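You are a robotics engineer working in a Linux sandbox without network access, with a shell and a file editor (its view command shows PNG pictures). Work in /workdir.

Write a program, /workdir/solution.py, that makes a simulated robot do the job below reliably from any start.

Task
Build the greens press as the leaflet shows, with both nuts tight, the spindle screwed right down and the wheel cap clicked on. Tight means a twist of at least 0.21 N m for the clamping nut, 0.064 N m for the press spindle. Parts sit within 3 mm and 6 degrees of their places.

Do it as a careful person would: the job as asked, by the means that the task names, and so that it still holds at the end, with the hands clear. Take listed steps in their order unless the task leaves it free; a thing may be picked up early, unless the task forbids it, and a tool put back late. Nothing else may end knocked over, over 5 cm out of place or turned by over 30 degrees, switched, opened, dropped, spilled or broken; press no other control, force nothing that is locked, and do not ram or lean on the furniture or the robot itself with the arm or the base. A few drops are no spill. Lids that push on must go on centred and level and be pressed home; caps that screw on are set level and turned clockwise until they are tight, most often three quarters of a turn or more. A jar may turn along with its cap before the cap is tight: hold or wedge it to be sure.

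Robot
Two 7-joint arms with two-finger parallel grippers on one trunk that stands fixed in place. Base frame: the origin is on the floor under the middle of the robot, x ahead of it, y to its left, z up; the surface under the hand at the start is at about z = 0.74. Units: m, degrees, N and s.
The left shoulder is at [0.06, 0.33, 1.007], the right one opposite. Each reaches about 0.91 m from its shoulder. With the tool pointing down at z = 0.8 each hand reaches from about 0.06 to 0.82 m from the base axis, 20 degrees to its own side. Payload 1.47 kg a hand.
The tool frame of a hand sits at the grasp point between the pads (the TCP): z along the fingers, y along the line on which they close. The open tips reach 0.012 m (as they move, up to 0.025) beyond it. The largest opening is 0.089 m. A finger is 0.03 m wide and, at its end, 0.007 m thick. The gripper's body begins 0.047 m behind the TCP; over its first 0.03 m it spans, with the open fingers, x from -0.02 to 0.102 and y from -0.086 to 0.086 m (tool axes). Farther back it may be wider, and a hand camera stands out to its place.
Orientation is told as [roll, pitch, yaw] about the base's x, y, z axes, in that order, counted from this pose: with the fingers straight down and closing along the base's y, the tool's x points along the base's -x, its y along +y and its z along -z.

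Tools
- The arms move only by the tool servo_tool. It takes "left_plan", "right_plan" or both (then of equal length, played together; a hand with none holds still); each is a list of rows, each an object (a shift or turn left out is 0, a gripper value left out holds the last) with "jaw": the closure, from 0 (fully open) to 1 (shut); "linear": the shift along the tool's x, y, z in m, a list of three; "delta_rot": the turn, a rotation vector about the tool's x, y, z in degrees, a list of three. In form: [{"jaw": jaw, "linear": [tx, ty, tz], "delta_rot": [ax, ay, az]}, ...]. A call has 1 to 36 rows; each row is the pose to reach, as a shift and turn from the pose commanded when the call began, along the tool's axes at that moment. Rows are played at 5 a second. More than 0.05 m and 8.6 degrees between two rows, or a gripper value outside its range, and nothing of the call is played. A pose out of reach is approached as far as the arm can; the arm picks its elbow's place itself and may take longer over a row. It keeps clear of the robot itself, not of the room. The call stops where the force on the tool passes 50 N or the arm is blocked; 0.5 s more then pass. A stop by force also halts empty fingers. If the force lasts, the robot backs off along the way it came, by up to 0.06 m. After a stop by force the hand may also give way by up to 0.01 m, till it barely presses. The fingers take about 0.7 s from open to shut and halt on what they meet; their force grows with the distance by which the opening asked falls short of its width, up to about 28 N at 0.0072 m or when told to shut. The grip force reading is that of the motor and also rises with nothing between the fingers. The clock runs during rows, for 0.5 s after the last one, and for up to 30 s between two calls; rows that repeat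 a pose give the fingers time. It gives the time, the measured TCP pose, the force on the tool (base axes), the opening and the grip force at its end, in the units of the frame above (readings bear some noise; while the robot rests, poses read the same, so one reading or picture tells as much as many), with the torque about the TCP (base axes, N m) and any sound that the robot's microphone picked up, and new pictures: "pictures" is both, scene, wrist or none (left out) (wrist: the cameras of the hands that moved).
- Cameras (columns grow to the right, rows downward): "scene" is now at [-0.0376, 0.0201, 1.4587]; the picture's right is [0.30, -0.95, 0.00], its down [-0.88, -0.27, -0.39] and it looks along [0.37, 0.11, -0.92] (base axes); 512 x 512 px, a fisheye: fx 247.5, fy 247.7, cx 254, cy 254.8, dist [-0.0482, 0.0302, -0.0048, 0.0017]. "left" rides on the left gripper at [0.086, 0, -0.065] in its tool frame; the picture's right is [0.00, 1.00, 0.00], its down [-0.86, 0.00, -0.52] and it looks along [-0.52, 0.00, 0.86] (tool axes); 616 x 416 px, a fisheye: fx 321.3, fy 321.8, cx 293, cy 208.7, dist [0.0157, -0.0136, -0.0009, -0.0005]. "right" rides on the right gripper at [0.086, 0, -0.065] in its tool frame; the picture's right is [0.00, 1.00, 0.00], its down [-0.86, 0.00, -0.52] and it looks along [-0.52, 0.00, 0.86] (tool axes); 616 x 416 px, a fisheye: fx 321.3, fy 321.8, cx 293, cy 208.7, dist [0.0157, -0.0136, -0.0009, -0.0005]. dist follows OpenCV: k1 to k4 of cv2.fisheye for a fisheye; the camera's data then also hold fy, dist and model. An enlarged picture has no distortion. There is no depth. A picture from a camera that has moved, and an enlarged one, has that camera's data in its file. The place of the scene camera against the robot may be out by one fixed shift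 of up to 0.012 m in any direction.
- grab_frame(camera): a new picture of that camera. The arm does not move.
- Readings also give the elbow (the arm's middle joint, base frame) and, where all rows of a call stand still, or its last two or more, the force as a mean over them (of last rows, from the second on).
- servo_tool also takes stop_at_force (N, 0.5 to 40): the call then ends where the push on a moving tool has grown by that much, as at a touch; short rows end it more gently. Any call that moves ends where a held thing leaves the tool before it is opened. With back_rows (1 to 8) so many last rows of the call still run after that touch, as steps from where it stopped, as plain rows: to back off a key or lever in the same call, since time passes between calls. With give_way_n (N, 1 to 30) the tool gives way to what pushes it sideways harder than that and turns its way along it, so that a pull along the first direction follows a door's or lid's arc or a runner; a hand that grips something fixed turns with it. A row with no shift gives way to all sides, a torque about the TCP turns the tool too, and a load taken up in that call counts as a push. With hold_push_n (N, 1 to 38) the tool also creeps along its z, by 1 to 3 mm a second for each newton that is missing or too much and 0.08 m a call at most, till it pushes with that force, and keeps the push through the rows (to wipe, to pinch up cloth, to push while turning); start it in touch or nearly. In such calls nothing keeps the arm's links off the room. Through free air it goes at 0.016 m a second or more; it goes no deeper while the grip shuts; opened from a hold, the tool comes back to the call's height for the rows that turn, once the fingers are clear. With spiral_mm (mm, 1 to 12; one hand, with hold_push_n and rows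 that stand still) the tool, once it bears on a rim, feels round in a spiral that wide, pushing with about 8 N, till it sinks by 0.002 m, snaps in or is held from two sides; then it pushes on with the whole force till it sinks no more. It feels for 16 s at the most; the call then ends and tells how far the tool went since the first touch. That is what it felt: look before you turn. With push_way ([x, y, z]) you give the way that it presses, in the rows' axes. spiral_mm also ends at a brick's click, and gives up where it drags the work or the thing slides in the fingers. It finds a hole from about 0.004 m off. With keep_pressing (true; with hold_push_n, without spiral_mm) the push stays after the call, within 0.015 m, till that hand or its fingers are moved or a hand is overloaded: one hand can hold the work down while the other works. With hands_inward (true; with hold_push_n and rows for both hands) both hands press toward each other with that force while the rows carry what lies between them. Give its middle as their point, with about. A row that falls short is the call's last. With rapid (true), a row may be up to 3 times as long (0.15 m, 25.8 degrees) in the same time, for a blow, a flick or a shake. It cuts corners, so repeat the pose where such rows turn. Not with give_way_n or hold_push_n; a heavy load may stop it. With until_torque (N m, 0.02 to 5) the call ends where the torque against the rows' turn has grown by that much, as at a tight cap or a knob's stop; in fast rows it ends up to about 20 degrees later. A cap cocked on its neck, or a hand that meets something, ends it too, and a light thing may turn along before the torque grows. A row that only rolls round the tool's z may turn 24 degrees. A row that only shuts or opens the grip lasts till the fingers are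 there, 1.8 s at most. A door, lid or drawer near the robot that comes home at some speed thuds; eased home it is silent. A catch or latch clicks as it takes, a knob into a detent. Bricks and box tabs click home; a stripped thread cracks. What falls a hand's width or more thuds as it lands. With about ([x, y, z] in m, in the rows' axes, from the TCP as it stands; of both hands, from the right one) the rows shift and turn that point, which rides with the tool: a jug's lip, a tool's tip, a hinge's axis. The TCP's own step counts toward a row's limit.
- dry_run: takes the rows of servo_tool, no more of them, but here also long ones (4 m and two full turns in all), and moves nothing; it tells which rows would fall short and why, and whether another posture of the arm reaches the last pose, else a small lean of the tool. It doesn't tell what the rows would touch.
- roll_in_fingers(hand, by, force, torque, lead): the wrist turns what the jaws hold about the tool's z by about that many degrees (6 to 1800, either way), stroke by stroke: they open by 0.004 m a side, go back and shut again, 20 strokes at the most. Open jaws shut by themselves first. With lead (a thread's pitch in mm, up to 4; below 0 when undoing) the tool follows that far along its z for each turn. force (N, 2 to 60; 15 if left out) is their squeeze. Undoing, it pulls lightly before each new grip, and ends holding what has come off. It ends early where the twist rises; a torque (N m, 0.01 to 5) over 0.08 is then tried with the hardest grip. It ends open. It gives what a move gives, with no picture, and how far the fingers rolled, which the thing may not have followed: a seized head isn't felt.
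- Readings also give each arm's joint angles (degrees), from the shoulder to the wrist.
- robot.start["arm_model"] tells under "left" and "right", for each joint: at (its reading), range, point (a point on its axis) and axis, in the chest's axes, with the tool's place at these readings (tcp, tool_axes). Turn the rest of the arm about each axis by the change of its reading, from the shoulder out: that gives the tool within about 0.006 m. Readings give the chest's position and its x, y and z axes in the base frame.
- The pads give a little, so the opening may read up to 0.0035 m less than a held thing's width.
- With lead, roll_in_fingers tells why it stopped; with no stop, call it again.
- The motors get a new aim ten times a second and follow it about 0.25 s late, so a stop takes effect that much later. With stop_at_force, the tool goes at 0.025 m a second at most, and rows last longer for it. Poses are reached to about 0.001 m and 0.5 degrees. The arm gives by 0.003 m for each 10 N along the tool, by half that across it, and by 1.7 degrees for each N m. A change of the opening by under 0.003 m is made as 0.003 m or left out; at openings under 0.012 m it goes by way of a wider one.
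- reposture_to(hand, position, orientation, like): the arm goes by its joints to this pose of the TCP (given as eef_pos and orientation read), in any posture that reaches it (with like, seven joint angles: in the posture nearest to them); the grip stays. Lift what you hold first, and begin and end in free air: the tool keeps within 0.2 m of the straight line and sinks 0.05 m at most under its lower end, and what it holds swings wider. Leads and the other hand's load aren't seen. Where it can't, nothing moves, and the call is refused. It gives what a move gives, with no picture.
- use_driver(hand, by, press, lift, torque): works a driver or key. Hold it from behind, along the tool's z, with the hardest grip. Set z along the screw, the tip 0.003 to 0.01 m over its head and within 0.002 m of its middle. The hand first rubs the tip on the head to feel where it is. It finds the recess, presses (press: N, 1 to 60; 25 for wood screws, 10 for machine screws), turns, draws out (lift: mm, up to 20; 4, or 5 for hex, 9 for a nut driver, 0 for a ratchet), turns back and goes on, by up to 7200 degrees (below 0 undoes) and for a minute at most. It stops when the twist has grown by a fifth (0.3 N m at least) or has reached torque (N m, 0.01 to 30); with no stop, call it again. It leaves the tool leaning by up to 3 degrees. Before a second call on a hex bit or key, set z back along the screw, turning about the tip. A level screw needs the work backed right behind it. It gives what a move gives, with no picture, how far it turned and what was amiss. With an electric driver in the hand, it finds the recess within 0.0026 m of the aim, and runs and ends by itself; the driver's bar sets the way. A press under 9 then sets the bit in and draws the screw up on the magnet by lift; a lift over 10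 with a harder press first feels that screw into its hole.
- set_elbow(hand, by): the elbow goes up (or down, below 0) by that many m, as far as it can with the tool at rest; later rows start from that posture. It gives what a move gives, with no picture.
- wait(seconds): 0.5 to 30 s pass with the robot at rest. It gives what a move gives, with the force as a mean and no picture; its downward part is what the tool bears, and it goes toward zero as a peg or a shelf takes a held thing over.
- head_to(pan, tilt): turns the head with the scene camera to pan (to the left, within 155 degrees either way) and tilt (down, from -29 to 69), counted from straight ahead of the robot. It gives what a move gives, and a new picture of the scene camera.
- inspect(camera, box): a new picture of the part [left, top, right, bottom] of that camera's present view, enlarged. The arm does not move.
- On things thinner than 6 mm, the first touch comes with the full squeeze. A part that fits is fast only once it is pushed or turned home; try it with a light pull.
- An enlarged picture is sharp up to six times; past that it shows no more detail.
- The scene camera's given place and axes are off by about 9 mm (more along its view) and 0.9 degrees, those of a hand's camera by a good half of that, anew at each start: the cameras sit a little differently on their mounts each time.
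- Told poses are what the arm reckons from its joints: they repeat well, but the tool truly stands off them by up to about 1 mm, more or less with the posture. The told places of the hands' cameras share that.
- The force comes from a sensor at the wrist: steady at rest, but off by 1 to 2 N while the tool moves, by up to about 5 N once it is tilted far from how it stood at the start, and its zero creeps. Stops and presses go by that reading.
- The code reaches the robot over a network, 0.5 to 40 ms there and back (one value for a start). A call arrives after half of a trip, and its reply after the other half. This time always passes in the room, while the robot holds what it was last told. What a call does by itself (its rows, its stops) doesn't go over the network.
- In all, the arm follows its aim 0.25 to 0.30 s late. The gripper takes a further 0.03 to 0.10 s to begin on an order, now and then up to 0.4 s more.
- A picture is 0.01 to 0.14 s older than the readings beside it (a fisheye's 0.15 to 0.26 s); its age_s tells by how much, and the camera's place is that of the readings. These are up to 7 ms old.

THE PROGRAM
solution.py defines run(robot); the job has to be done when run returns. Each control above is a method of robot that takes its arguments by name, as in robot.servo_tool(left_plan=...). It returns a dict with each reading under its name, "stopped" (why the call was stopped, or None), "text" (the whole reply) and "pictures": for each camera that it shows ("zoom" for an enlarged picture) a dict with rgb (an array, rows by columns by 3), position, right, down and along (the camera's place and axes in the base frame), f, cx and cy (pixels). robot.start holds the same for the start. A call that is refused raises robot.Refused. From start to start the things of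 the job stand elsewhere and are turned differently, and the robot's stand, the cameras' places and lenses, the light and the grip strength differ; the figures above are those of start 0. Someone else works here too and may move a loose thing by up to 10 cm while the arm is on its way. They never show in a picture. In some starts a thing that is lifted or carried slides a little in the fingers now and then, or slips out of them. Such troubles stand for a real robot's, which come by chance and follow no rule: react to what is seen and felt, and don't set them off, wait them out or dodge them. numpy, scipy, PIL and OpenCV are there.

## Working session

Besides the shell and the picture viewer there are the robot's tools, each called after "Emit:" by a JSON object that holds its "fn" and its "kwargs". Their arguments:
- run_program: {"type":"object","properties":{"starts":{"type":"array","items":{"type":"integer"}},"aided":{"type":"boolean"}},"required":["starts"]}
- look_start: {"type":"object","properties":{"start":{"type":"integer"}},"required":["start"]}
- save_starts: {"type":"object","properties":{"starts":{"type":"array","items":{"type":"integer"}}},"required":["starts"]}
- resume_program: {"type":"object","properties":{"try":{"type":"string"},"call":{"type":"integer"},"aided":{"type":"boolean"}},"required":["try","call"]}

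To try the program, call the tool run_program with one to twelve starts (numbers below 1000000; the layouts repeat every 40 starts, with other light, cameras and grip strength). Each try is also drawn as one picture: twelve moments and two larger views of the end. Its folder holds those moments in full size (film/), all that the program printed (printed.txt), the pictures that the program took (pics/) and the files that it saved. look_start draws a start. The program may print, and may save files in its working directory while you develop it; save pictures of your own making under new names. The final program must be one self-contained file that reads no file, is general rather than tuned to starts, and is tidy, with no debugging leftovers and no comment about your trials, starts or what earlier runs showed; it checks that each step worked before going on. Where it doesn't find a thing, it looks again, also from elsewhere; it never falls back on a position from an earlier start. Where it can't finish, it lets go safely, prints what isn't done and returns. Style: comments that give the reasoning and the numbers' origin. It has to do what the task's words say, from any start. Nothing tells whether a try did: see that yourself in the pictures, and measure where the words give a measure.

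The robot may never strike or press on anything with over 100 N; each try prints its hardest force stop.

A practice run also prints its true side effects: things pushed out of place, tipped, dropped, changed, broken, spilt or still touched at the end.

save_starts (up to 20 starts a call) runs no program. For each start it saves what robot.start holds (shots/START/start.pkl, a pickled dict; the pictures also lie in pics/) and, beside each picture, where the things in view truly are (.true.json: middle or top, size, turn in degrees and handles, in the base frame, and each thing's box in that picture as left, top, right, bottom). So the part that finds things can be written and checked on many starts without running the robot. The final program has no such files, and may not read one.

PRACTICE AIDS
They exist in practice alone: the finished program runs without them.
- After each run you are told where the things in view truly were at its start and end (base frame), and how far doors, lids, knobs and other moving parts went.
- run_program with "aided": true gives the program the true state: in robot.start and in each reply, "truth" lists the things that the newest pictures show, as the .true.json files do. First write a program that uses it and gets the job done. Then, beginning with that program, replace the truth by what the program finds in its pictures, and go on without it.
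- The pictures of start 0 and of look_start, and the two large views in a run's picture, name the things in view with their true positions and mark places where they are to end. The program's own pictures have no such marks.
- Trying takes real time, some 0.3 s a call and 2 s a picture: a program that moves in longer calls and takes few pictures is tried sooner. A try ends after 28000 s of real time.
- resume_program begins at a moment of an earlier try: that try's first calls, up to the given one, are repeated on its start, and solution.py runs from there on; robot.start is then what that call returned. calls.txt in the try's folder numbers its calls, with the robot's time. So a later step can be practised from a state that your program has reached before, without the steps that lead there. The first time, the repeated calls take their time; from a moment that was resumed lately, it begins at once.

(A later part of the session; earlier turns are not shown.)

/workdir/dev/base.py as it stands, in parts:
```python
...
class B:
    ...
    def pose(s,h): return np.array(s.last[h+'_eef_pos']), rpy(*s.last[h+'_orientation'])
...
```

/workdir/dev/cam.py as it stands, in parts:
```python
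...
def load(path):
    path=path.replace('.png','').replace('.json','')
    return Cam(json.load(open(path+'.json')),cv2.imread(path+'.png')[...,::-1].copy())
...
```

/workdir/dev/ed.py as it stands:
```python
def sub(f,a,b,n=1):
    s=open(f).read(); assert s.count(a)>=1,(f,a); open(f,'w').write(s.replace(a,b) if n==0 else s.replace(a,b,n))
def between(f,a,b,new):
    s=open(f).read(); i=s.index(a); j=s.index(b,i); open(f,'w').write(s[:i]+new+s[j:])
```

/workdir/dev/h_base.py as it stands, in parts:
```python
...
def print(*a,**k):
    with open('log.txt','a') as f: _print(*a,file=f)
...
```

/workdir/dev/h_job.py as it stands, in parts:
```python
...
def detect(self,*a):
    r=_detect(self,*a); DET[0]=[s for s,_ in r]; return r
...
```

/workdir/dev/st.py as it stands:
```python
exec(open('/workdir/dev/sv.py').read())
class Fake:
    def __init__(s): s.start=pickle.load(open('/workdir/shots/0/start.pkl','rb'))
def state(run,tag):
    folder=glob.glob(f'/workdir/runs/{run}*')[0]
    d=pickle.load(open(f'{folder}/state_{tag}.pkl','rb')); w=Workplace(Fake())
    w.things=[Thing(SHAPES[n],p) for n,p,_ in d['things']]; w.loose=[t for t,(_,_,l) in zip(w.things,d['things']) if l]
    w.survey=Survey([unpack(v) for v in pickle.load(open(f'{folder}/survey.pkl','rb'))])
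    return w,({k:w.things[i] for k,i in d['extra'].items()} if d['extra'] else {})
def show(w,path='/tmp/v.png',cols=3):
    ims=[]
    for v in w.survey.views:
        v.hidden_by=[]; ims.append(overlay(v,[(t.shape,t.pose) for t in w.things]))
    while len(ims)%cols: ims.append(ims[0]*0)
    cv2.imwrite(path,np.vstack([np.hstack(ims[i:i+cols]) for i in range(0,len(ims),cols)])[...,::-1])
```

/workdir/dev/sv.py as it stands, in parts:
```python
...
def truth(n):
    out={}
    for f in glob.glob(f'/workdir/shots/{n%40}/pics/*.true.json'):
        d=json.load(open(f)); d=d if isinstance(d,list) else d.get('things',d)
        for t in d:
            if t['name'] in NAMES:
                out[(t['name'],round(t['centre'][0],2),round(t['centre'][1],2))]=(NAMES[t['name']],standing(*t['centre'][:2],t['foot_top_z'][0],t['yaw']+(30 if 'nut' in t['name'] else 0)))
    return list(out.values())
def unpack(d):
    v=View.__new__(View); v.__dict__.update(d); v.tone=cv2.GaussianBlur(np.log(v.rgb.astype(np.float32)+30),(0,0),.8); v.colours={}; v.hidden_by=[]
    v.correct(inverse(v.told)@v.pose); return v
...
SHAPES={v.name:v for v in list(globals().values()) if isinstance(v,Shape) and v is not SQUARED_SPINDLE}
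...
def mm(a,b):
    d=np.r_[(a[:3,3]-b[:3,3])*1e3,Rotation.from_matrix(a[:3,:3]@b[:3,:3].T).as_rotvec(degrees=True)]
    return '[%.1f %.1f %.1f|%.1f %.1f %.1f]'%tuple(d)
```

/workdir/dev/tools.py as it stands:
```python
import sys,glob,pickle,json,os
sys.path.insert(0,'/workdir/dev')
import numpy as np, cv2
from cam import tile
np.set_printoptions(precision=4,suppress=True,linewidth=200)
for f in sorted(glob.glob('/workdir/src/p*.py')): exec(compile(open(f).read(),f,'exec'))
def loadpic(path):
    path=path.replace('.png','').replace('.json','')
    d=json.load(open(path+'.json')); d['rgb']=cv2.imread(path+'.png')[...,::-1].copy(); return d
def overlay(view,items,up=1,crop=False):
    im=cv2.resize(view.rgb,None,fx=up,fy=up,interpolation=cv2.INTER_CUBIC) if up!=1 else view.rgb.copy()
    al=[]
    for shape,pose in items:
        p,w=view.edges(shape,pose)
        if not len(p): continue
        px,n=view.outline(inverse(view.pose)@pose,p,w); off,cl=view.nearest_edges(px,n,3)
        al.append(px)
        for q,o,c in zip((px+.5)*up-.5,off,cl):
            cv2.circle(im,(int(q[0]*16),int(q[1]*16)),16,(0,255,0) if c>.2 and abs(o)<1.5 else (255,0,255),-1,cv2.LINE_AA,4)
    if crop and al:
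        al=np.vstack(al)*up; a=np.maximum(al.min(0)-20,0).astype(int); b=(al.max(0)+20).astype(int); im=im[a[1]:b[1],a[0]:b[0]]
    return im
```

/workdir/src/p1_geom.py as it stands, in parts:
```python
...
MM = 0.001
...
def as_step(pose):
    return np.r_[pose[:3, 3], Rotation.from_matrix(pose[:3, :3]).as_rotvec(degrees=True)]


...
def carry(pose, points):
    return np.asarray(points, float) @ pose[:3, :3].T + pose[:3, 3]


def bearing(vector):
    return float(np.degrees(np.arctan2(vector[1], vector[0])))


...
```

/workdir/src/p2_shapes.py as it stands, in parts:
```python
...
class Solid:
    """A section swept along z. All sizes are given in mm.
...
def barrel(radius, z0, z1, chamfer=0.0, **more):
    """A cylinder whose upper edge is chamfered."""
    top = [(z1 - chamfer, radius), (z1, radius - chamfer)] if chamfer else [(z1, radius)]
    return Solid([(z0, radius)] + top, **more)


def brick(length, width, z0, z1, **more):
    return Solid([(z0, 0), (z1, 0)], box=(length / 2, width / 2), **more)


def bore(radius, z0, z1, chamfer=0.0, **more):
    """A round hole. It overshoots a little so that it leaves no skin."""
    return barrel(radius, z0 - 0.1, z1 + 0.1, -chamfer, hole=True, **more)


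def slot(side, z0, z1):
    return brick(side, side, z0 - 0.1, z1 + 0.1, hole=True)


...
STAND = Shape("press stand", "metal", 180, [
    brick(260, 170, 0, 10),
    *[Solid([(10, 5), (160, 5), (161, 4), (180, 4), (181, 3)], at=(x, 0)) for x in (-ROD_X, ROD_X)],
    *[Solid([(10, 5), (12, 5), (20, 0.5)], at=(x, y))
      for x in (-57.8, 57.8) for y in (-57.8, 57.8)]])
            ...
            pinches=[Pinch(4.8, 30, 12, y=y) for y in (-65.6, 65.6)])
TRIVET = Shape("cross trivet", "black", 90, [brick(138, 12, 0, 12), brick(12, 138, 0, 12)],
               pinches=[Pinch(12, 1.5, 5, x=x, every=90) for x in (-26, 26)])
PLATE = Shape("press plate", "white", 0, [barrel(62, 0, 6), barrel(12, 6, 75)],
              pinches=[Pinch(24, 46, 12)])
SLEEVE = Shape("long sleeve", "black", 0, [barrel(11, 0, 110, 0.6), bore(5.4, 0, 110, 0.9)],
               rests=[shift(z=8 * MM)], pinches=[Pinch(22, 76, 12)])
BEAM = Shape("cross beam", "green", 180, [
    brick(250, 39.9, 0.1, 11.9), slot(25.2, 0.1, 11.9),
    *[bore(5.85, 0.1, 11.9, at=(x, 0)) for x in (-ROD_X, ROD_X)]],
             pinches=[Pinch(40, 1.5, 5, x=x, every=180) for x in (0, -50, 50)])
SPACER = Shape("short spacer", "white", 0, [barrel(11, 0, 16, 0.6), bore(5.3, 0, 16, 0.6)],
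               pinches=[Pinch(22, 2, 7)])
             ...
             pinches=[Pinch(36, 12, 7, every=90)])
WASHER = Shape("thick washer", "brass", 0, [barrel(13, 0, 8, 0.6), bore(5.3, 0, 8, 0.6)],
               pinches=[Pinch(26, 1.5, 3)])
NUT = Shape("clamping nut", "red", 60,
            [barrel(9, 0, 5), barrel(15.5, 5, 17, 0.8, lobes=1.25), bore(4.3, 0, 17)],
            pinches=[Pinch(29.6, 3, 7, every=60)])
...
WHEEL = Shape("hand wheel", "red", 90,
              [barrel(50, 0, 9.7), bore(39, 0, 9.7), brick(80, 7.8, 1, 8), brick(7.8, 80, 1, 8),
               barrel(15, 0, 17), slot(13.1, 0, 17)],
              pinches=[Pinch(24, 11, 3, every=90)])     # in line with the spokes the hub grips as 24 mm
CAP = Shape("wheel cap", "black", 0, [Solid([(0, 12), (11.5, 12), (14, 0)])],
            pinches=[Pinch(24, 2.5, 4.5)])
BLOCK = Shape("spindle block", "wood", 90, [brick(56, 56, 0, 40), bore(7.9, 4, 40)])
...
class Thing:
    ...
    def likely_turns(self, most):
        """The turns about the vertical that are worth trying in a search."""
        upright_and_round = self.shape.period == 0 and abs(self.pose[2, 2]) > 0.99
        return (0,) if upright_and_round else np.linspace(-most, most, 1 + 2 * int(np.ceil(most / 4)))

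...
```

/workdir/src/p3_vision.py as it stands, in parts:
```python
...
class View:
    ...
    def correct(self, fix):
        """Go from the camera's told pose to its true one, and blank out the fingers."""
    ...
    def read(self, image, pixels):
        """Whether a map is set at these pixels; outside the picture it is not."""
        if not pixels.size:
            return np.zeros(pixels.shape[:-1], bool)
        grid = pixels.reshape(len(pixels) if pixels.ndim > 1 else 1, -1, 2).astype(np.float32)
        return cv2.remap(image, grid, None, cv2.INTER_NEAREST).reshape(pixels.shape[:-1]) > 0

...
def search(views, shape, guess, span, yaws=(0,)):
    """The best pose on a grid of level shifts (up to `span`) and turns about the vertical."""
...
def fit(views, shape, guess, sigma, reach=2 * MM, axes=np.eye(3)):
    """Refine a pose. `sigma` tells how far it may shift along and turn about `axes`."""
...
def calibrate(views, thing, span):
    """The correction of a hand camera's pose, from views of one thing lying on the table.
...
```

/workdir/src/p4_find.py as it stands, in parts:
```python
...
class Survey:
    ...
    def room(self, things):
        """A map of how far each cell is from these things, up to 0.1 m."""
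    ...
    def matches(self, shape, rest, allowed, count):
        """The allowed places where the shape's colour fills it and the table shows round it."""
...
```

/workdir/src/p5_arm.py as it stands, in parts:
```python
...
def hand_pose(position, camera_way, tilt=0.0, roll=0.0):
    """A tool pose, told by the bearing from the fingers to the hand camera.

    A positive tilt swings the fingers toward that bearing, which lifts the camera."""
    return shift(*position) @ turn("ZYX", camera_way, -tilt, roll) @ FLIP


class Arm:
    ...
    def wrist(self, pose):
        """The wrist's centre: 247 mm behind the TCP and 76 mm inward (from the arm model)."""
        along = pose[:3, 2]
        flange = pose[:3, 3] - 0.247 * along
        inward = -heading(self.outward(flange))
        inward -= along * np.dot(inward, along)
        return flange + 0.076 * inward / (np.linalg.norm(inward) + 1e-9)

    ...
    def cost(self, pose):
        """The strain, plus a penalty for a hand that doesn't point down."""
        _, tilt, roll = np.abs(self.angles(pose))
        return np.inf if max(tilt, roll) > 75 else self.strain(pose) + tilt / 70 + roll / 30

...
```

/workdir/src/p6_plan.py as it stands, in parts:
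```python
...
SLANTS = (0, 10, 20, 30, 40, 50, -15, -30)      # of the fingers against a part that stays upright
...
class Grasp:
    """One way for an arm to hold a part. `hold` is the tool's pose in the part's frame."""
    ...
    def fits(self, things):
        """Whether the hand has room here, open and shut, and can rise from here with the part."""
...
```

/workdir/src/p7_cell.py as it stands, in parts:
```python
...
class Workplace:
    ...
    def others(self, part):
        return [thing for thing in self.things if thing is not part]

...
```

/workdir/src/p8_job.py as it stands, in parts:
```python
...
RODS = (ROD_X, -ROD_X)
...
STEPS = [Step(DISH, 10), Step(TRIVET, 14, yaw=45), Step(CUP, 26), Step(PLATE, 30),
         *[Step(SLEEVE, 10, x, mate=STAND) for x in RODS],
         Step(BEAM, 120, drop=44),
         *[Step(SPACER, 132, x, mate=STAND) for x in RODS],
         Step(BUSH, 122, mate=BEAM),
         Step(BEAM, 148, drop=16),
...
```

```bash
cd /workdir; cp -r src src_bak2; python3 - <<'E'
exec(open('dev/ed.py').read())
f='src/p2_shapes.py'
sub(f,'''[barrel(50, 0, 9.7), bore(39, 0, 9.7), brick(80, 7.8, 1, 8), brick(7.8, 80, 1, 8),
               barrel(15, 0, 17), slot(13.1, 0, 17)]''','''[barrel(50, 0.9, 10.6), bore(39, 0, 10.6), brick(80, 7.8, 2, 8.9), brick(7.8, 80, 2, 8.9),
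               barrel(15, 0.9, 18), slot(13.1, 0, 18)]''')
sub(f,'Solid([(0, 12), (11.5, 12), (14, 0)])','Solid([(0, 12), (12.4, 12), (15, 0)])')
sub(f,'[barrel(11, 0, 16, 0.6), bore(5.3, 0, 16, 0.6)]','[barrel(11, 0, 16), bore(6, 0, 16)]')
sub(f,'[barrel(13, 0, 8, 0.6), bore(5.3, 0, 8, 0.6)]','[barrel(13, 0, 8.2, 0.5), bore(4.7, 0, 8.2, 0.5)]')
sub(f,'[brick(138, 12, 0, 12), brick(12, 138, 0, 12)]','[brick(137.6, 11.5, 0, 11.8), brick(11.5, 137.6, 0, 11.8)]')
sub(f,'[barrel(62, 0, 6), barrel(12, 6, 75)]','[barrel(62, 0, 6.3), barrel(12, 6.3, 74.6)]')
sub(f,'brick(250, 39.9, 0.1, 11.9), slot(25.2, 0.1, 11.9)','brick(250, 39.9, 0.3, 11.9), slot(25.2, 0.3, 11.9)')
sub(f,'bore(5.85, 0.1, 11.9,','bore(5.85, 0.3, 11.9,')
E
cat > /tmp/c2.py <<'E'
exec(open('/workdir/dev/sv.py').read())
for n in (83,82):
    out,fix,mount=pickle.load(open(f'runs/035_start{n}/cal.pkl','rb'))
    V=[unpack(v) for nm,p,v in out if nm=='hand wheel']; g=[p for nm,p,v in out if nm=='hand wheel'][0]
    d,_,ok=calibrate(V,Thing(WHEEL,g),.002); print(n,as_step(d),ok); fix=fix@d
    for name in dict.fromkeys(nm for nm,p,v in out):
        V=[unpack(v) for nm,p,v in out if nm==name]
        for v in V: v.correct(fix)
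        g=[p for nm,p,v in out if nm==name][0]; sh=SHAPES[name]; yaw=sh.period and sh is not STAND
        p=search(V,sh,g,.006,Thing(sh,g).likely_turns(8) if yaw else (0,)); p,s=fit(V,sh,p,[.003,.003,0,0,0,3 if yaw else 0],1.5*MM)
        R=[fit([v],sh,p,[.003,.003,.003,0,0,0],1*MM) for v in V]
        print('%-14s'%name,'%.2f'%s,' '.join(mm(q,p).split('|')[0]+']%.2f'%s for q,s in R))
E
python3 /tmp/c2.py
```

```text
83 [-0.      0.0004 -0.0008  0.0144 -0.0017 -0.0001] True
hand wheel     0.97 [0.0 -0.0 -0.3]0.98 [0.0 0.1 0.1]0.98 [-0.0 0.0 -0.1]0.95 [0.1 0.1 0.0]0.96 [0.0 0.0 0.1]0.98 [0.0 -0.1 0.1]0.96
cross beam     0.92 [-0.0 -0.3 0.1]0.98 [-0.1 -0.5 0.1]1.00 [0.3 0.1 0.1]0.91 [0.1 0.1 -0.0]1.00 [-0.6 -0.0 -0.1]0.99 [0.0 0.7 0.1]0.95
drip dish      0.79 [-0.1 -0.0 -0.3]0.80 [0.0 -0.2 -0.0]0.84 [0.3 0.2 -0.3]0.76 [0.0 0.2 -0.1]0.85 [-0.1 0.2 -0.1]0.74 [0.0 -0.0 -0.1]0.81
strainer cup   0.74 [-0.0 0.2 -0.3]0.74 [-0.1 -0.1 -0.3]0.80 [0.1 -0.1 -0.1]0.78 [0.0 0.1 -0.3]0.75 [-0.1 -0.1 -0.2]0.70 [-0.0 0.0 -0.3]0.75
cross trivet   0.67 [-0.1 0.8 -1.4]0.81 [-0.1 0.8 -0.8]0.67 [-0.2 -0.0 -0.1]0.62 [0.1 -0.5 -0.4]0.82 [0.4 -0.2 -0.7]0.75 [-0.4 -0.8 -1.0]0.94
press plate    0.85 [-0.3 -0.1 0.5]0.92 [-0.0 -0.1 0.3]0.88 [0.0 -0.0 0.2]0.82 [-0.1 0.2 0.2]0.81 [0.0 -0.0 0.3]0.84 [0.2 0.1 0.2]0.90
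clamping nut   0.84 [-0.3 -0.0 0.8]0.97 [-0.3 -0.0 1.1]0.94 [0.1 -0.5 0.8]0.95 [0.5 -0.3 1.0]0.93 [0.1 0.4 1.0]0.93 [0.3 0.1 0.8]0.99
thick washer   0.93 [0.3 0.0 -0.5]0.99 [0.5 0.0 -0.4]0.97 [0.1 0.5 -0.6]0.96 [-0.6 0.1 -0.5]0.98 [-0.1 -0.5 -0.3]0.96 [-0.4 0.0 -0.7]0.97
short spacer   0.92 [-0.0 0.1 0.3]0.88 [0.2 -0.0 0.1]0.89 [-0.3 0.0 0.4]0.89 [-0.1 -0.1 0.3]0.89 [0.2 0.2 0.3]0.89 [0.0 -0.1 0.1]0.90
wheel cap      0.91 [0.2 -0.0 -0.2]0.99 [0.3 0.3 -0.4]0.90 [-0.1 0.1 -0.1]0.93 [-0.1 -0.0 -0.0]0.98 [-0.0 -0.3 -0.2]0.96 [-0.3 0.1 -0.5]0.99
press stand    0.82 [0.3 0.1 -0.8]0.82 [-0.0 -0.0 0.4]0.78 [-0.2 0.5 -0.5]0.75 [0.2 0.2 0.4]0.86 [-0.0 0.0 0.3]0.92 [-0.1 -0.1 -0.8]0.91
82 [ 0.      0.0009 -0.001   0.1664  0.0027  0.005 ] True
hand wheel     0.92 [0.4 -0.0 0.1]0.98 [-0.1 -0.1 0.0]0.98 [-0.1 0.0 -0.0]0.95 [-0.2 0.1 -0.1]0.95 [0.1 0.2 -0.1]0.98 [0.0 -0.1 -0.2]0.97
cross beam     0.95 [0.2 -0.1 0.3]0.98 [-0.1 0.0 0.2]0.97 [0.0 -0.3 0.1]0.89 [-0.2 -0.1 0.0]0.99 [-0.1 0.0 0.0]0.97 [0.3 0.5 0.0]0.93
drip dish      0.77 [-0.0 0.0 0.1]0.79 [-0.2 -0.2 0.2]0.84 [0.2 -0.0 -0.1]0.75 [-0.1 0.1 -0.0]0.81 [-0.2 0.2 0.0]0.74 [0.4 -0.1 0.0]0.77
strainer cup   0.69 [-0.1 0.2 0.0]0.70 [-0.2 -0.2 -0.1]0.76 [-0.3 -0.3 -0.1]0.80 [0.0 -0.2 -0.1]0.79 [-0.1 0.3 -0.0]0.70 [0.2 -0.0 -0.2]0.70
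cross trivet   0.63 [-0.1 0.5 0.1]0.76 [-0.0 0.5 -0.1]0.73 [-0.6 -0.3 0.3]0.66 [0.0 0.2 0.1]0.72 [0.2 -0.2 -0.3]0.79 [0.1 -0.2 -0.4]0.71
clamping nut   0.81 [0.0 0.1 1.0]0.98 [-0.5 0.2 0.9]0.95 [-0.2 -0.1 0.9]0.95 [0.4 -0.3 0.5]0.92 [0.1 0.6 1.0]0.92 [0.4 0.1 0.9]1.00
thick washer   0.90 [0.3 0.0 -0.5]0.98 [0.2 0.1 -0.3]0.97 [-0.3 0.5 -0.4]0.94 [-0.7 0.1 -0.6]0.98 [-0.1 -0.4 -0.5]0.97 [-0.2 -0.4 -0.5]1.00
short spacer   0.88 [-0.1 0.0 0.5]0.90 [-0.2 0.1 0.4]0.89 [-0.6 0.0 0.4]0.88 [-0.0 -0.1 -0.1]0.89 [-0.0 -0.1 0.4]0.89 [0.3 -0.3 0.6]0.87
wheel cap      0.91 [0.2 0.2 -0.3]0.99 [-0.3 0.1 0.2]0.89 [-0.4 0.2 -0.2]0.93 [-0.5 -0.2 -0.4]0.99 [0.2 -0.1 -0.1]0.90 [-0.1 -0.1 -0.4]0.99
press stand    0.60 [0.1 0.4 1.4]0.81 [0.2 0.7 -0.4]0.82 [-0.3 0.3 -0.4]0.43 [0.4 0.1 0.7]0.74 [0.0 0.4 0.5]0.86 [0.8 0.2 1.1]0.83
```

```bash
cd /workdir; python3 - <<'E'
exec(open('dev/ed.py').read())
sub('src/p2_shapes.py','barrel(15.5, 5, 17, 0.8, lobes=1.25)','barrel(15.6, 5, 17, 0.8, lobes=1.25)')
sub('dev/st.py',"return w,({k:w.things[i] for k,i in d['extra'].items()} if d['extra'] else {})","return w,[w.things[i] for i in d['extra'] or []]")
E
cat > /tmp/a.py <<'E'
exec(open('/workdir/dev/st.py').read())
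w,f=state('033_start81','0')
for t in w.things: print(t.shape.name,t.pose[:3,3].round(3),round(bearing(t.pose[:3,0])))
part=[t for t in w.loose if t.shape is TRIVET][0]; arm=w.arms[1]; things=w.others(part)
for pinch in TRIVET.pinches:
  for spin in pinch.spins:
    print(pinch.at,spin,end=' ')
    for sl in SLANTS:
        g=Grasp(arm,part,pinch,spin,sl,False); c=g.cost()
        print('%d:%.1f%s'%(sl,c,'+' if np.isfinite(c) and g.fits(things) else ''),end=' ')
    print()
seat=f[0].pose@STEPS[1].seat; there=Thing(TRIVET,seat)
for pinch in TRIVET.pinches:
  for spin in pinch.spins:
    print(pinch.at,spin,end=' ')
    for sl in SLANTS:
        g=Grasp(arm,there,pinch,spin,sl,False); c=g.cost()
        print('%d:%.1f%s'%(sl,c,'+' if np.isfinite(c) and g.fits(things) else ''),end=' ')
    print()
show(w)
# reach to rods
import json
r=[]
for n in range(40):
    for s,p in truth(n):
        if s is STAND:
            r.append((n,[[round(float(np.linalg.norm(a.wrist(hand_pose(q,0))-a.shoulder)),3) for a in w.arms] for q in carry(p,[(x*MM,0,.2026) for x in RODS])]))
print(sorted(r,key=lambda e:-max(x[1] for x in e[1]))[:8])
E
python3 /tmp/a.py; tail -30 runs/033_start81/log.txt
```

```text
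cross beam [0.521 0.243 0.74 ] 90
cross beam [0.44  0.256 0.74 ] 92
hand wheel [0.557 0.03  0.74 ] 5
press stand [0.652 0.231 0.74 ] 93
drip dish [0.652 0.231 0.75 ] 93
press plate [0.699 0.016 0.74 ] 0
strainer cup [0.5   0.512 0.74 ] 0
cross trivet [0.608 0.671 0.74 ] 41
leaflet [0.853 0.224 0.74 ] 0
long sleeve [0.77  0.646 0.748] 0
rack peg [0.77  0.646 0.74 ] 0
long sleeve [0.618 0.671 0.748] 0
rack peg [0.618 0.671 0.74 ] 0
spindle block [ 0.725 -0.167  0.74 ] 1
square bush [ 0.819 -0.065  0.74 ] 26
clamping nut [ 0.594 -0.163  0.74 ] 36
clamping nut [ 0.57 -0.06  0.74] 49
thick washer [ 0.695 -0.105  0.74 ] 0
thick washer [ 0.442 -0.065  0.74 ] 0
wheel cap [0.458 0.095 0.74 ] 0
short spacer [ 0.498 -0.122  0.74 ] 0
short spacer [ 0.52  -0.063  0.74 ] 0
press spindle [ 0.903 -0.127  0.747] -163
(-0.026000000000000002, 0.0) 0 0:1.0 10:1.2 20:1.5 30:1.9 40:1.6 50:1.7 -15:1.7 -30:inf 
(-0.026000000000000002, 0.0) 90 0:1.5 10:1.7 20:2.1 30:2.6 40:3.2 50:inf -15:1.5 -30:1.6 
(-0.026000000000000002, 0.0) 180 0:inf 10:inf 20:inf 30:inf 40:inf 50:inf -15:inf -30:2.4 
(-0.026000000000000002, 0.0) 270 0:1.3 10:1.6 20:1.8 30:2.1 40:2.3 50:2.5 -15:1.4 -30:1.6 
(0.026000000000000002, 0.0) 0 0:1.1 10:1.2 20:1.3 30:2.0 40:1.7 50:1.7 -15:inf -30:inf 
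(0.026000000000000002, 0.0) 90 0:1.4 10:1.7 20:1.9 30:2.2 40:2.7 50:3.3 -15:1.5 -30:1.6 
(0.026000000000000002, 0.0) 180 0:inf 10:inf 20:inf 30:inf 40:inf 50:inf -15:inf -30:2.5 
(0.026000000000000002, 0.0) 270 0:1.3 10:1.5 20:1.8 30:2.0 40:2.3 50:2.5 -15:1.4 -30:2.1 
(-0.026000000000000002, 0.0) 0 0:2.0+ 10:inf 20:inf 30:inf 40:inf 50:inf -15:2.0+ -30:1.7 
(-0.026000000000000002, 0.0) 90 0:1.7+ 10:1.9 20:2.2 30:3.1+ 40:inf 50:inf -15:1.7+ -30:1.7 
(-0.026000000000000002, 0.0) 180 0:1.1+ 10:1.3+ 20:1.5 30:2.1+ 40:1.6+ 50:1.7+ -15:1.3+ -30:2.2 
(-0.026000000000000002, 0.0) 270 0:1.2+ 10:1.4 20:1.7 30:2.0+ 40:2.4+ 50:2.7+ -15:1.3+ -30:1.5 
(0.026000000000000002, 0.0) 0 0:2.0+ 10:inf 20:inf 30:inf 40:inf 50:inf -15:1.9 -30:1.6+ 
(0.026000000000000002, 0.0) 90 0:1.7+ 10:1.9+ 20:2.1+ 30:2.3 40:3.2 50:inf -15:1.6+ -30:1.6+ 
(0.026000000000000002, 0.0) 180 0:1.1+ 10:1.2+ 20:1.5+ 30:1.9+ 40:1.7+ 50:1.8+ -15:1.6 -30:inf 
(0.026000000000000002, 0.0) 270 0:1.2+ 10:1.4+ 20:1.6+ 30:2.0 40:2.3 50:2.6+ -15:1.3+ -30:2.3+ 
[(23, [[0.637, 0.654], [0.731, 0.557]]), (15, [[0.685, 0.651], [0.78, 0.565]]), (7, [[0.636, 0.65], [0.763, 0.595]]), (31, [[0.7, 0.641], [0.825, 0.593]]), (29, [[0.619, 0.639], [0.734, 0.563]]), (12, [[0.681, 0.638], [0.794, 0.571]]), (6, [[0.676, 0.632], [0.803, 0.581]]), (10, [[0.651, 0.63], [0.78, 0.578]])]
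  stand [0.6523 0.2309] 92.85
 move drip dish left [0.697 0.486 0.74 ] [15. -0. -0.] [-57.  -0.  -0.] roomy last 0.2s call 65
  o3 sight dish [-0.9 -2.0 0.0|0.0 0.0 0.0] 0.87
  o4 take dish [-0.3 0.9 0.0|0.0 -0.0 -0.0] 0.76
  o5 feel_load dish [-1.7 -0.0 0.0|-0.0 0.0 -0.0] 0.66
    SLID [-0.1 0.0 1.1|-0.4 -0.2 0.0] 0.59 w3.6
  o7 let_go dish [-1.3 -0.1 0.0|0.0 -0.0 0.0] 0.70
  off [-0.6 -0.1 0.0|0.0 0.0 -165.0]
STATE 0 call 81
=== step 1 cross trivet t181 call 81
TROUBLE no hand can take the cross trivet to its place
Mishap: no hand can take the cross trivet to its place.
=== step 1 cross trivet t185 call 85
TROUBLE no hand can take the cross trivet to its place
Mishap: no hand can take the cross trivet to its place.
=== step 1 cross trivet t187 call 89
TROUBLE no hand can take the cross trivet to its place
Mishap: no hand can take the cross trivet to its place.
=== step 1 cross trivet t191 call 93
TROUBLE no hand can take the cross trivet to its place
Mishap: no hand can take the cross trivet to its place.
=== step 1 cross trivet t194 call 97
TROUBLE no hand can take the cross trivet to its place
Mishap: no hand can take the cross trivet to its place.
=== step 1 cross trivet t197 call 101
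TROUBLE no hand can take the cross trivet to its place
Mishap: no hand can take the cross trivet to its place.
TROUBLE it went wrong too often
Not done: cross trivet, strainer cup, press plate, long sleeve, long sleeve, cross beam, short spacer, short spacer, square bush, cross beam, thick washer, thick washer, clamping nut, clamping nut, press spindle, hand wheel, wheel cap.
calls 106 t202 jmax [ 81.  54.  58. 138.  42. 102. 151.]
```

View /tmp/v.png

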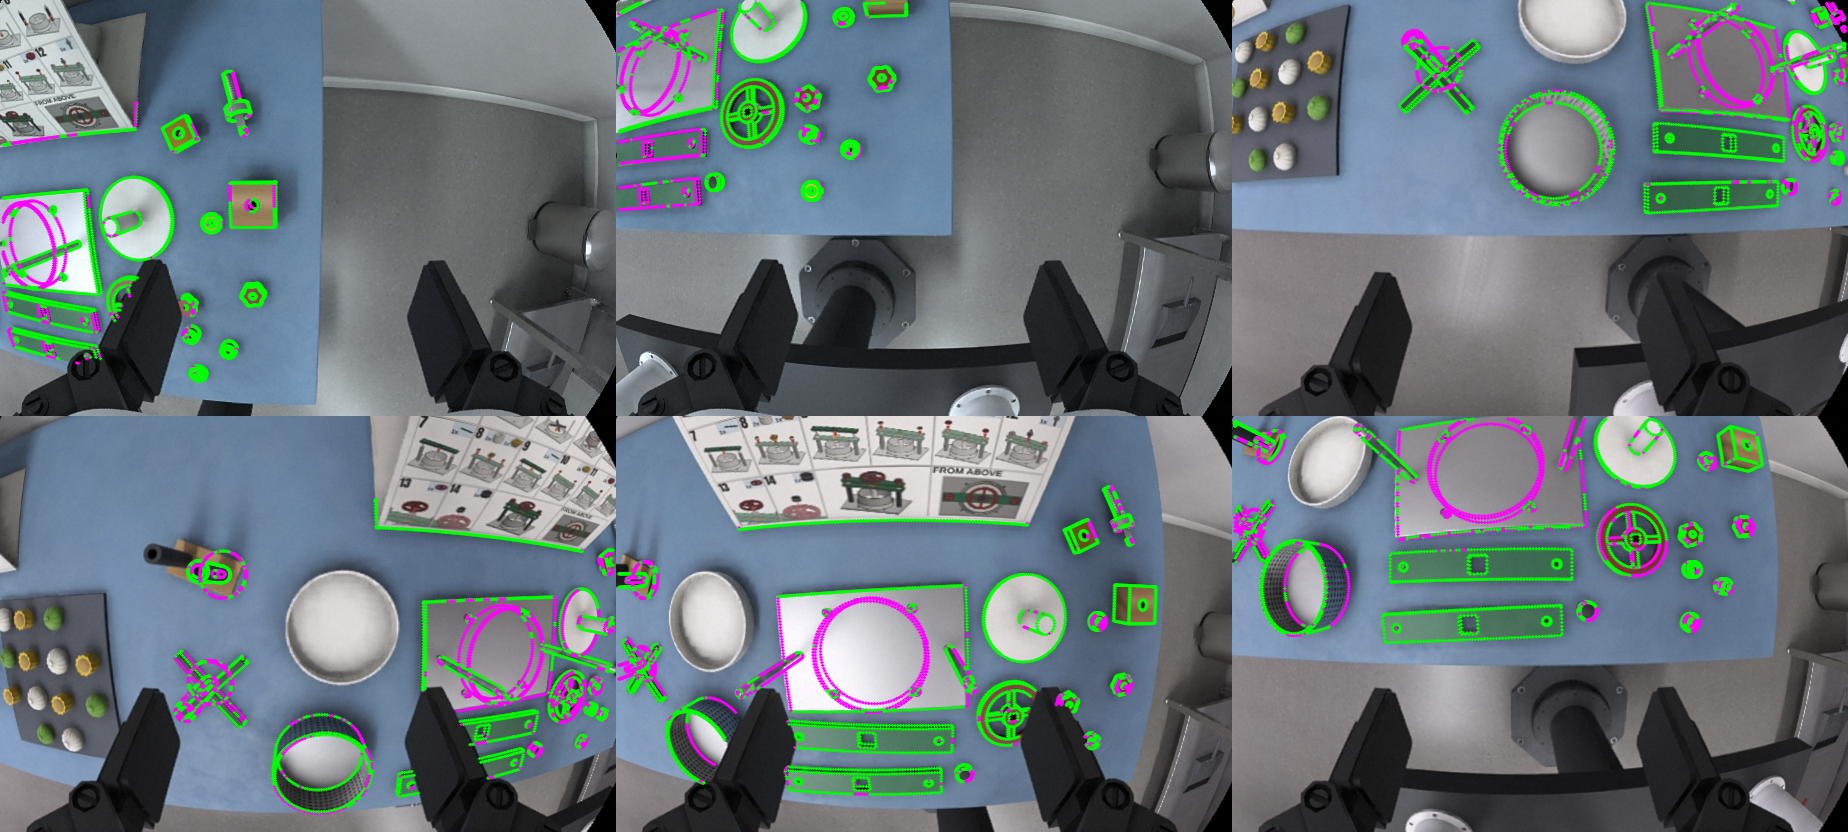

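```bash
cd /workdir; head -45 runs/033_start81/log.txt | cut -c1-200
```

```text
   #5 set_e r {'by': 0.2} z340.2 F [0.0, 0.6, -0.2] w 0.0887 right SHORT: row 1 [35.8, 22.4, -32.2, 81.2, 10.5, 55.6, 3.9]
  cal hand wheel [-0.0041  0.0039 -0.0026  0.1956  0.5449 -0.2227] [-3.5 1.1 0.0|0.0 0.0 1.2] 0.66
   #22 set_e l {'by': 0.2} z340.3 F [0.0, 0.5, -0.1] w 0.0887 left SHORT: row 1 [6.9, 27.5, -39.6, 75.3, 31.1, 63.0, -35.9]
   #29 set_e l {'by': 0.2} z229.1 F [0.2, 0.6, 0.0] w 0.0887 left SHORT: row 1 [63.7, 27.5, -42.2, 87.3, 19.0, 72.6, -121.9]
   #32 set_e l {'by': 0.2} z230.0 F [0.3, 0.6, 0.2] w 0.0887 left SHORT: row 1 [55.7, 24.0, -21.4, 86.5, 8.8, 71.2, 2.2]
  cal hand wheel [ 0.0029 -0.0003 -0.0011  0.015  -0.3673  0.3299] [-0.7 -2.3 0.0|0.0 0.0 -0.4] 0.72
  found cross beam (array([0.521, 0.243, 0.74 ]), 0, 90) 0.90 0.88
  found cross beam (array([0.44 , 0.256, 0.74 ]), 0, 92) 0.88
  found hand wheel (array([0.559, 0.031, 0.74 ]), 0, 4) 0.77
  found press stand (array([0.654, 0.234, 0.74 ]), 0, 93) 0.80 0.36
  found drip dish (array([0.697, 0.486, 0.74 ]), 0, 0) 0.78 0.28 0.19
  found press plate (array([0.699, 0.016, 0.74 ]), 0, 0) 0.89 0.26
  found strainer cup (array([0.5  , 0.512, 0.74 ]), 0, 0) 0.57
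  found cross trivet (array([0.608, 0.671, 0.74 ]), 0, 41) 0.60
  found leaflet (array([0.853, 0.224, 0.74 ]), 0, 0) 0.88
  found long sleeve (array([0.77 , 0.646, 0.748]), 0, 0) 0.48 0.16 0.14
  found long sleeve (array([0.618, 0.671, 0.748]), 0, 0) 0.16 0.14 0.12
  found spindle block (array([ 0.725, -0.167,  0.74 ]), 0, 1) 0.83
  found square bush (array([ 0.819, -0.065,  0.74 ]), 0, 26) 0.81 0.15 0.10
  found clamping nut (array([ 0.594, -0.163,  0.74 ]), 0, 36) 0.84 0.58
  found clamping nut (array([ 0.57, -0.06,  0.74]), 0, 49) 0.58
  found thick washer (array([ 0.695, -0.105,  0.74 ]), 0, 0) 0.77 0.65
  found thick washer (array([ 0.442, -0.065,  0.74 ]), 0, 0) 0.65
  found wheel cap (array([0.458, 0.095, 0.74 ]), 0, 0) 0.67
  found short spacer (array([ 0.498, -0.122,  0.74 ]), 0, 0) 0.71 0.67 0.29
  found short spacer (array([ 0.52 , -0.063,  0.74 ]), 0, 0) 0.67 0.29 0.11
  found press spindle (array([ 0.903, -0.127,  0.747]), 80, -163) 0.67 0.23 0.21
  cal hand wheel [-0.0034  0.0001  0.0009  0.0982  0.683   0.0291] [0.3 -1.7 0.0|0.0 0.0 0.5] 0.95
   #48 set_e l {'by': 0.2} z359.4 F [-0.1, 0.2, -0.1] w 0.0887 left SHORT: row 1 [-8.3, -27.8, -23.0, 119.0, -10.6, 86.9, 11.9]
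   #53 set_e r {'by': 0.2} z111.1 F [-0.4, 0.4, -0.1] w 0.0887 right SHORT: row 1 [11.9, 37.3, 21.5, 86.6, -14.8, 58.5, 0.9]
   #58 set_e r {'by': 0.2} z110.5 F [-0.2, 0.3, -0.2] w 0.0887 right SHORT: row 1 [17.9, 36.6, 22.9, 88.3, -15.9, 58.1, -100.5]
  cal hand wheel [ 0.0027 -0.0007  0.0019 -0.0868 -0.1708 -0.1605] [-1.7 0.9 0.0|0.0 0.0 0.3] 0.71
STATE s call 59
=== step 0 drip dish t151 call 59
  o1 locate_stand stand [-1.7 -2.5 0.0|0.0 0.0 0.0] 0.89
  o2 locate_stand stand [-1.1 -3.6 0.0|0.0 0.0 0.0] 0.63
  stand [0.6523 0.2309] 92.85
 move drip dish left [0.697 0.486 0.74 ] [15. -0. -0.] [-57.  -0.  -0.] roomy last 0.2s call 65
  o3 sight dish [-0.9 -2.0 0.0|0.0 0.0 0.0] 0.87
  o4 take dish [-0.3 0.9 0.0|0.0 -0.0 -0.0] 0.76
  o5 feel_load dish [-1.7 -0.0 0.0|-0.0 0.0 -0.0] 0.66
    SLID [-0.1 0.0 1.1|-0.4 -0.2 0.0] 0.59 w3.6
  o7 let_go dish [-1.3 -0.1 0.0|0.0 -0.0 0.0] 0.70
  off [-0.6 -0.1 0.0|0.0 0.0 -165.0]
STATE 0 call 81
```

```bash
cd /workdir; cat > /tmp/a.py <<'E'
exec(open('/workdir/dev/st.py').read())
for run,sh,k in (('033_start81',SLEEVE,9),('033_start82',SPACER,19)):
    w,f=state(run,'s'); S=w.survey; known=w.things[:k]; print([t.shape.name for t in w.things[k-1:]])
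    print([p[:2,3] for s,p in truth(int(run[-2:])) if s is sh])
    allowed=(S.room([o for o in known if o.shape is not BLOCK])>0)&(S.inland>.01)
    for c,t in S.matches(sh,sh.rests[0],allowed,8): print('%.2f'%c,t.pose[:2,3])
    print([(round(s,2),t.pose[:2,3]) for s,t in S.detect(sh,known,np.zeros(3),1.0)])
    print([(round(s,2),t.pose[:2,3]) for s,t in S.detect(sh,known,np.zeros(3),1.2)])
show(w)
E
python3 /tmp/a.py; python3 - <<'E'
import json,glob,numpy as np
P={}
for f in glob.glob('/workdir/shots/*/pics/*.true.json'):
    d=json.load(open(f)); d=d if isinstance(d,list) else d.get('things',d)
    for t in d: P.setdefault(t['name'],set()).add(tuple(t['centre'][:2]))
for k,v in P.items():
    v=np.array(list(v)); print('%-14s'%k,len(v),v.min(0),v.max(0),np.linalg.norm(v,axis=1).max().round(2))
E
```

```text
['leaflet', 'long sleeve', 'rack peg', 'long sleeve', 'rack peg', 'spindle block', 'square bush', 'clamping nut', 'clamping nut', 'thick washer', 'thick washer', 'wheel cap', 'short spacer', 'short spacer', 'press spindle']
[array([0.79 , 0.695]), array([0.768, 0.643])]
0.72 [0.77   0.6475]
0.62 [0.795 0.705]
0.52 [0.78  0.675]
0.45 [0.765  0.6275]
0.44 [0.5875 0.645 ]
0.43 [0.74   0.9325]
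0.42 [0.4575 0.1025]
0.41 [0.6175 0.67  ]
[(np.float64(0.48), array([0.7699, 0.6458])), (np.float64(0.16), array([0.6178, 0.6705])), (np.float64(0.14), array([0.5784, 0.6373])), (np.float64(0.12), array([0.4611, 0.1004]))]
[(np.float64(0.6), array([0.7699, 0.6459])), (np.float64(0.49), array([0.7915, 0.6974])), (np.float64(0.29), array([0.7885, 0.6759])), (np.float64(0.14), array([0.5784, 0.6373]))]
['thick washer', 'wheel cap', 'short spacer', 'short spacer', 'press spindle']
[array([ 0.466, -0.233]), array([ 0.337, -0.251])]
0.84 [ 0.4675 -0.2325]
0.82 [ 0.8275 -0.3   ]
0.43 [ 0.8325 -0.32  ]
0.43 [ 0.9  -0.04]
0.43 [ 0.9525 -0.0375]
0.42 [ 0.8725 -0.0425]
0.41 [ 0.9825 -0.05  ]
0.40 [ 0.8475 -0.0375]
[(np.float64(0.67), array([ 0.4669, -0.2309])), (np.float64(0.47), array([ 0.8273, -0.3017])), (np.float64(0.19), array([ 0.8231, -0.3237])), (np.float64(0.11), array([ 0.8858, -0.0496])), (np.float64(0.09), array([ 0.9599, -0.0616])), (np.float64(0.08), array([ 0.9995, -0.071 ])), (np.float64(0.05), array([0.8461, 0.4276])), (np.float64(0.03), array([ 0.9784, -0.0437]))]
[(np.float64(0.67), array([ 0.4669, -0.2309])), (np.float64(0.47), array([ 0.8273, -0.3017])), (np.float64(0.19), array([ 0.8231, -0.3237])), (np.float64(0.11), array([ 0.8858, -0.0496])), (np.float64(0.09), array([ 0.9599, -0.0616])), (np.float64(0.06), array([0.9728, 0.417 ])), (np.float64(0.03), array([ 0.9784, -0.0437])), (np.float64(0.0), array([ 1.0076, -0.0662])), (np.float64(0.0), array([1.0095, 0.3189]))]
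press stand    40 [0.498 0.083] [0.698 0.298] 0.73
drip dish      40 [0.5   0.322] [0.763 0.53 ] 0.86
cross trivet   40 [0.363 0.538] [0.654 0.789] 0.95
strainer cup   40 [0.299 0.33 ] [0.558 0.528] 0.73
press plate    39 [ 0.525 -0.195] [0.739 0.043] 0.74
long sleeve    80 [0.511 0.425] [0.84  0.731] 1.07
cross beam     80 [0.274 0.066] [0.559 0.289] 0.6
short spacer   80 [ 0.259 -0.336] [0.892 0.178] 0.91
thick washer   80 [ 0.272 -0.39 ] [0.805 0.078] 0.81
square bush    40 [ 0.272 -0.387] [0.879 0.03 ] 0.89
hand wheel     40 [ 0.343 -0.149] [0.589 0.049] 0.59
clamping nut   40 [ 0.378 -0.269] [ 0.739 -0.063] 0.75
```

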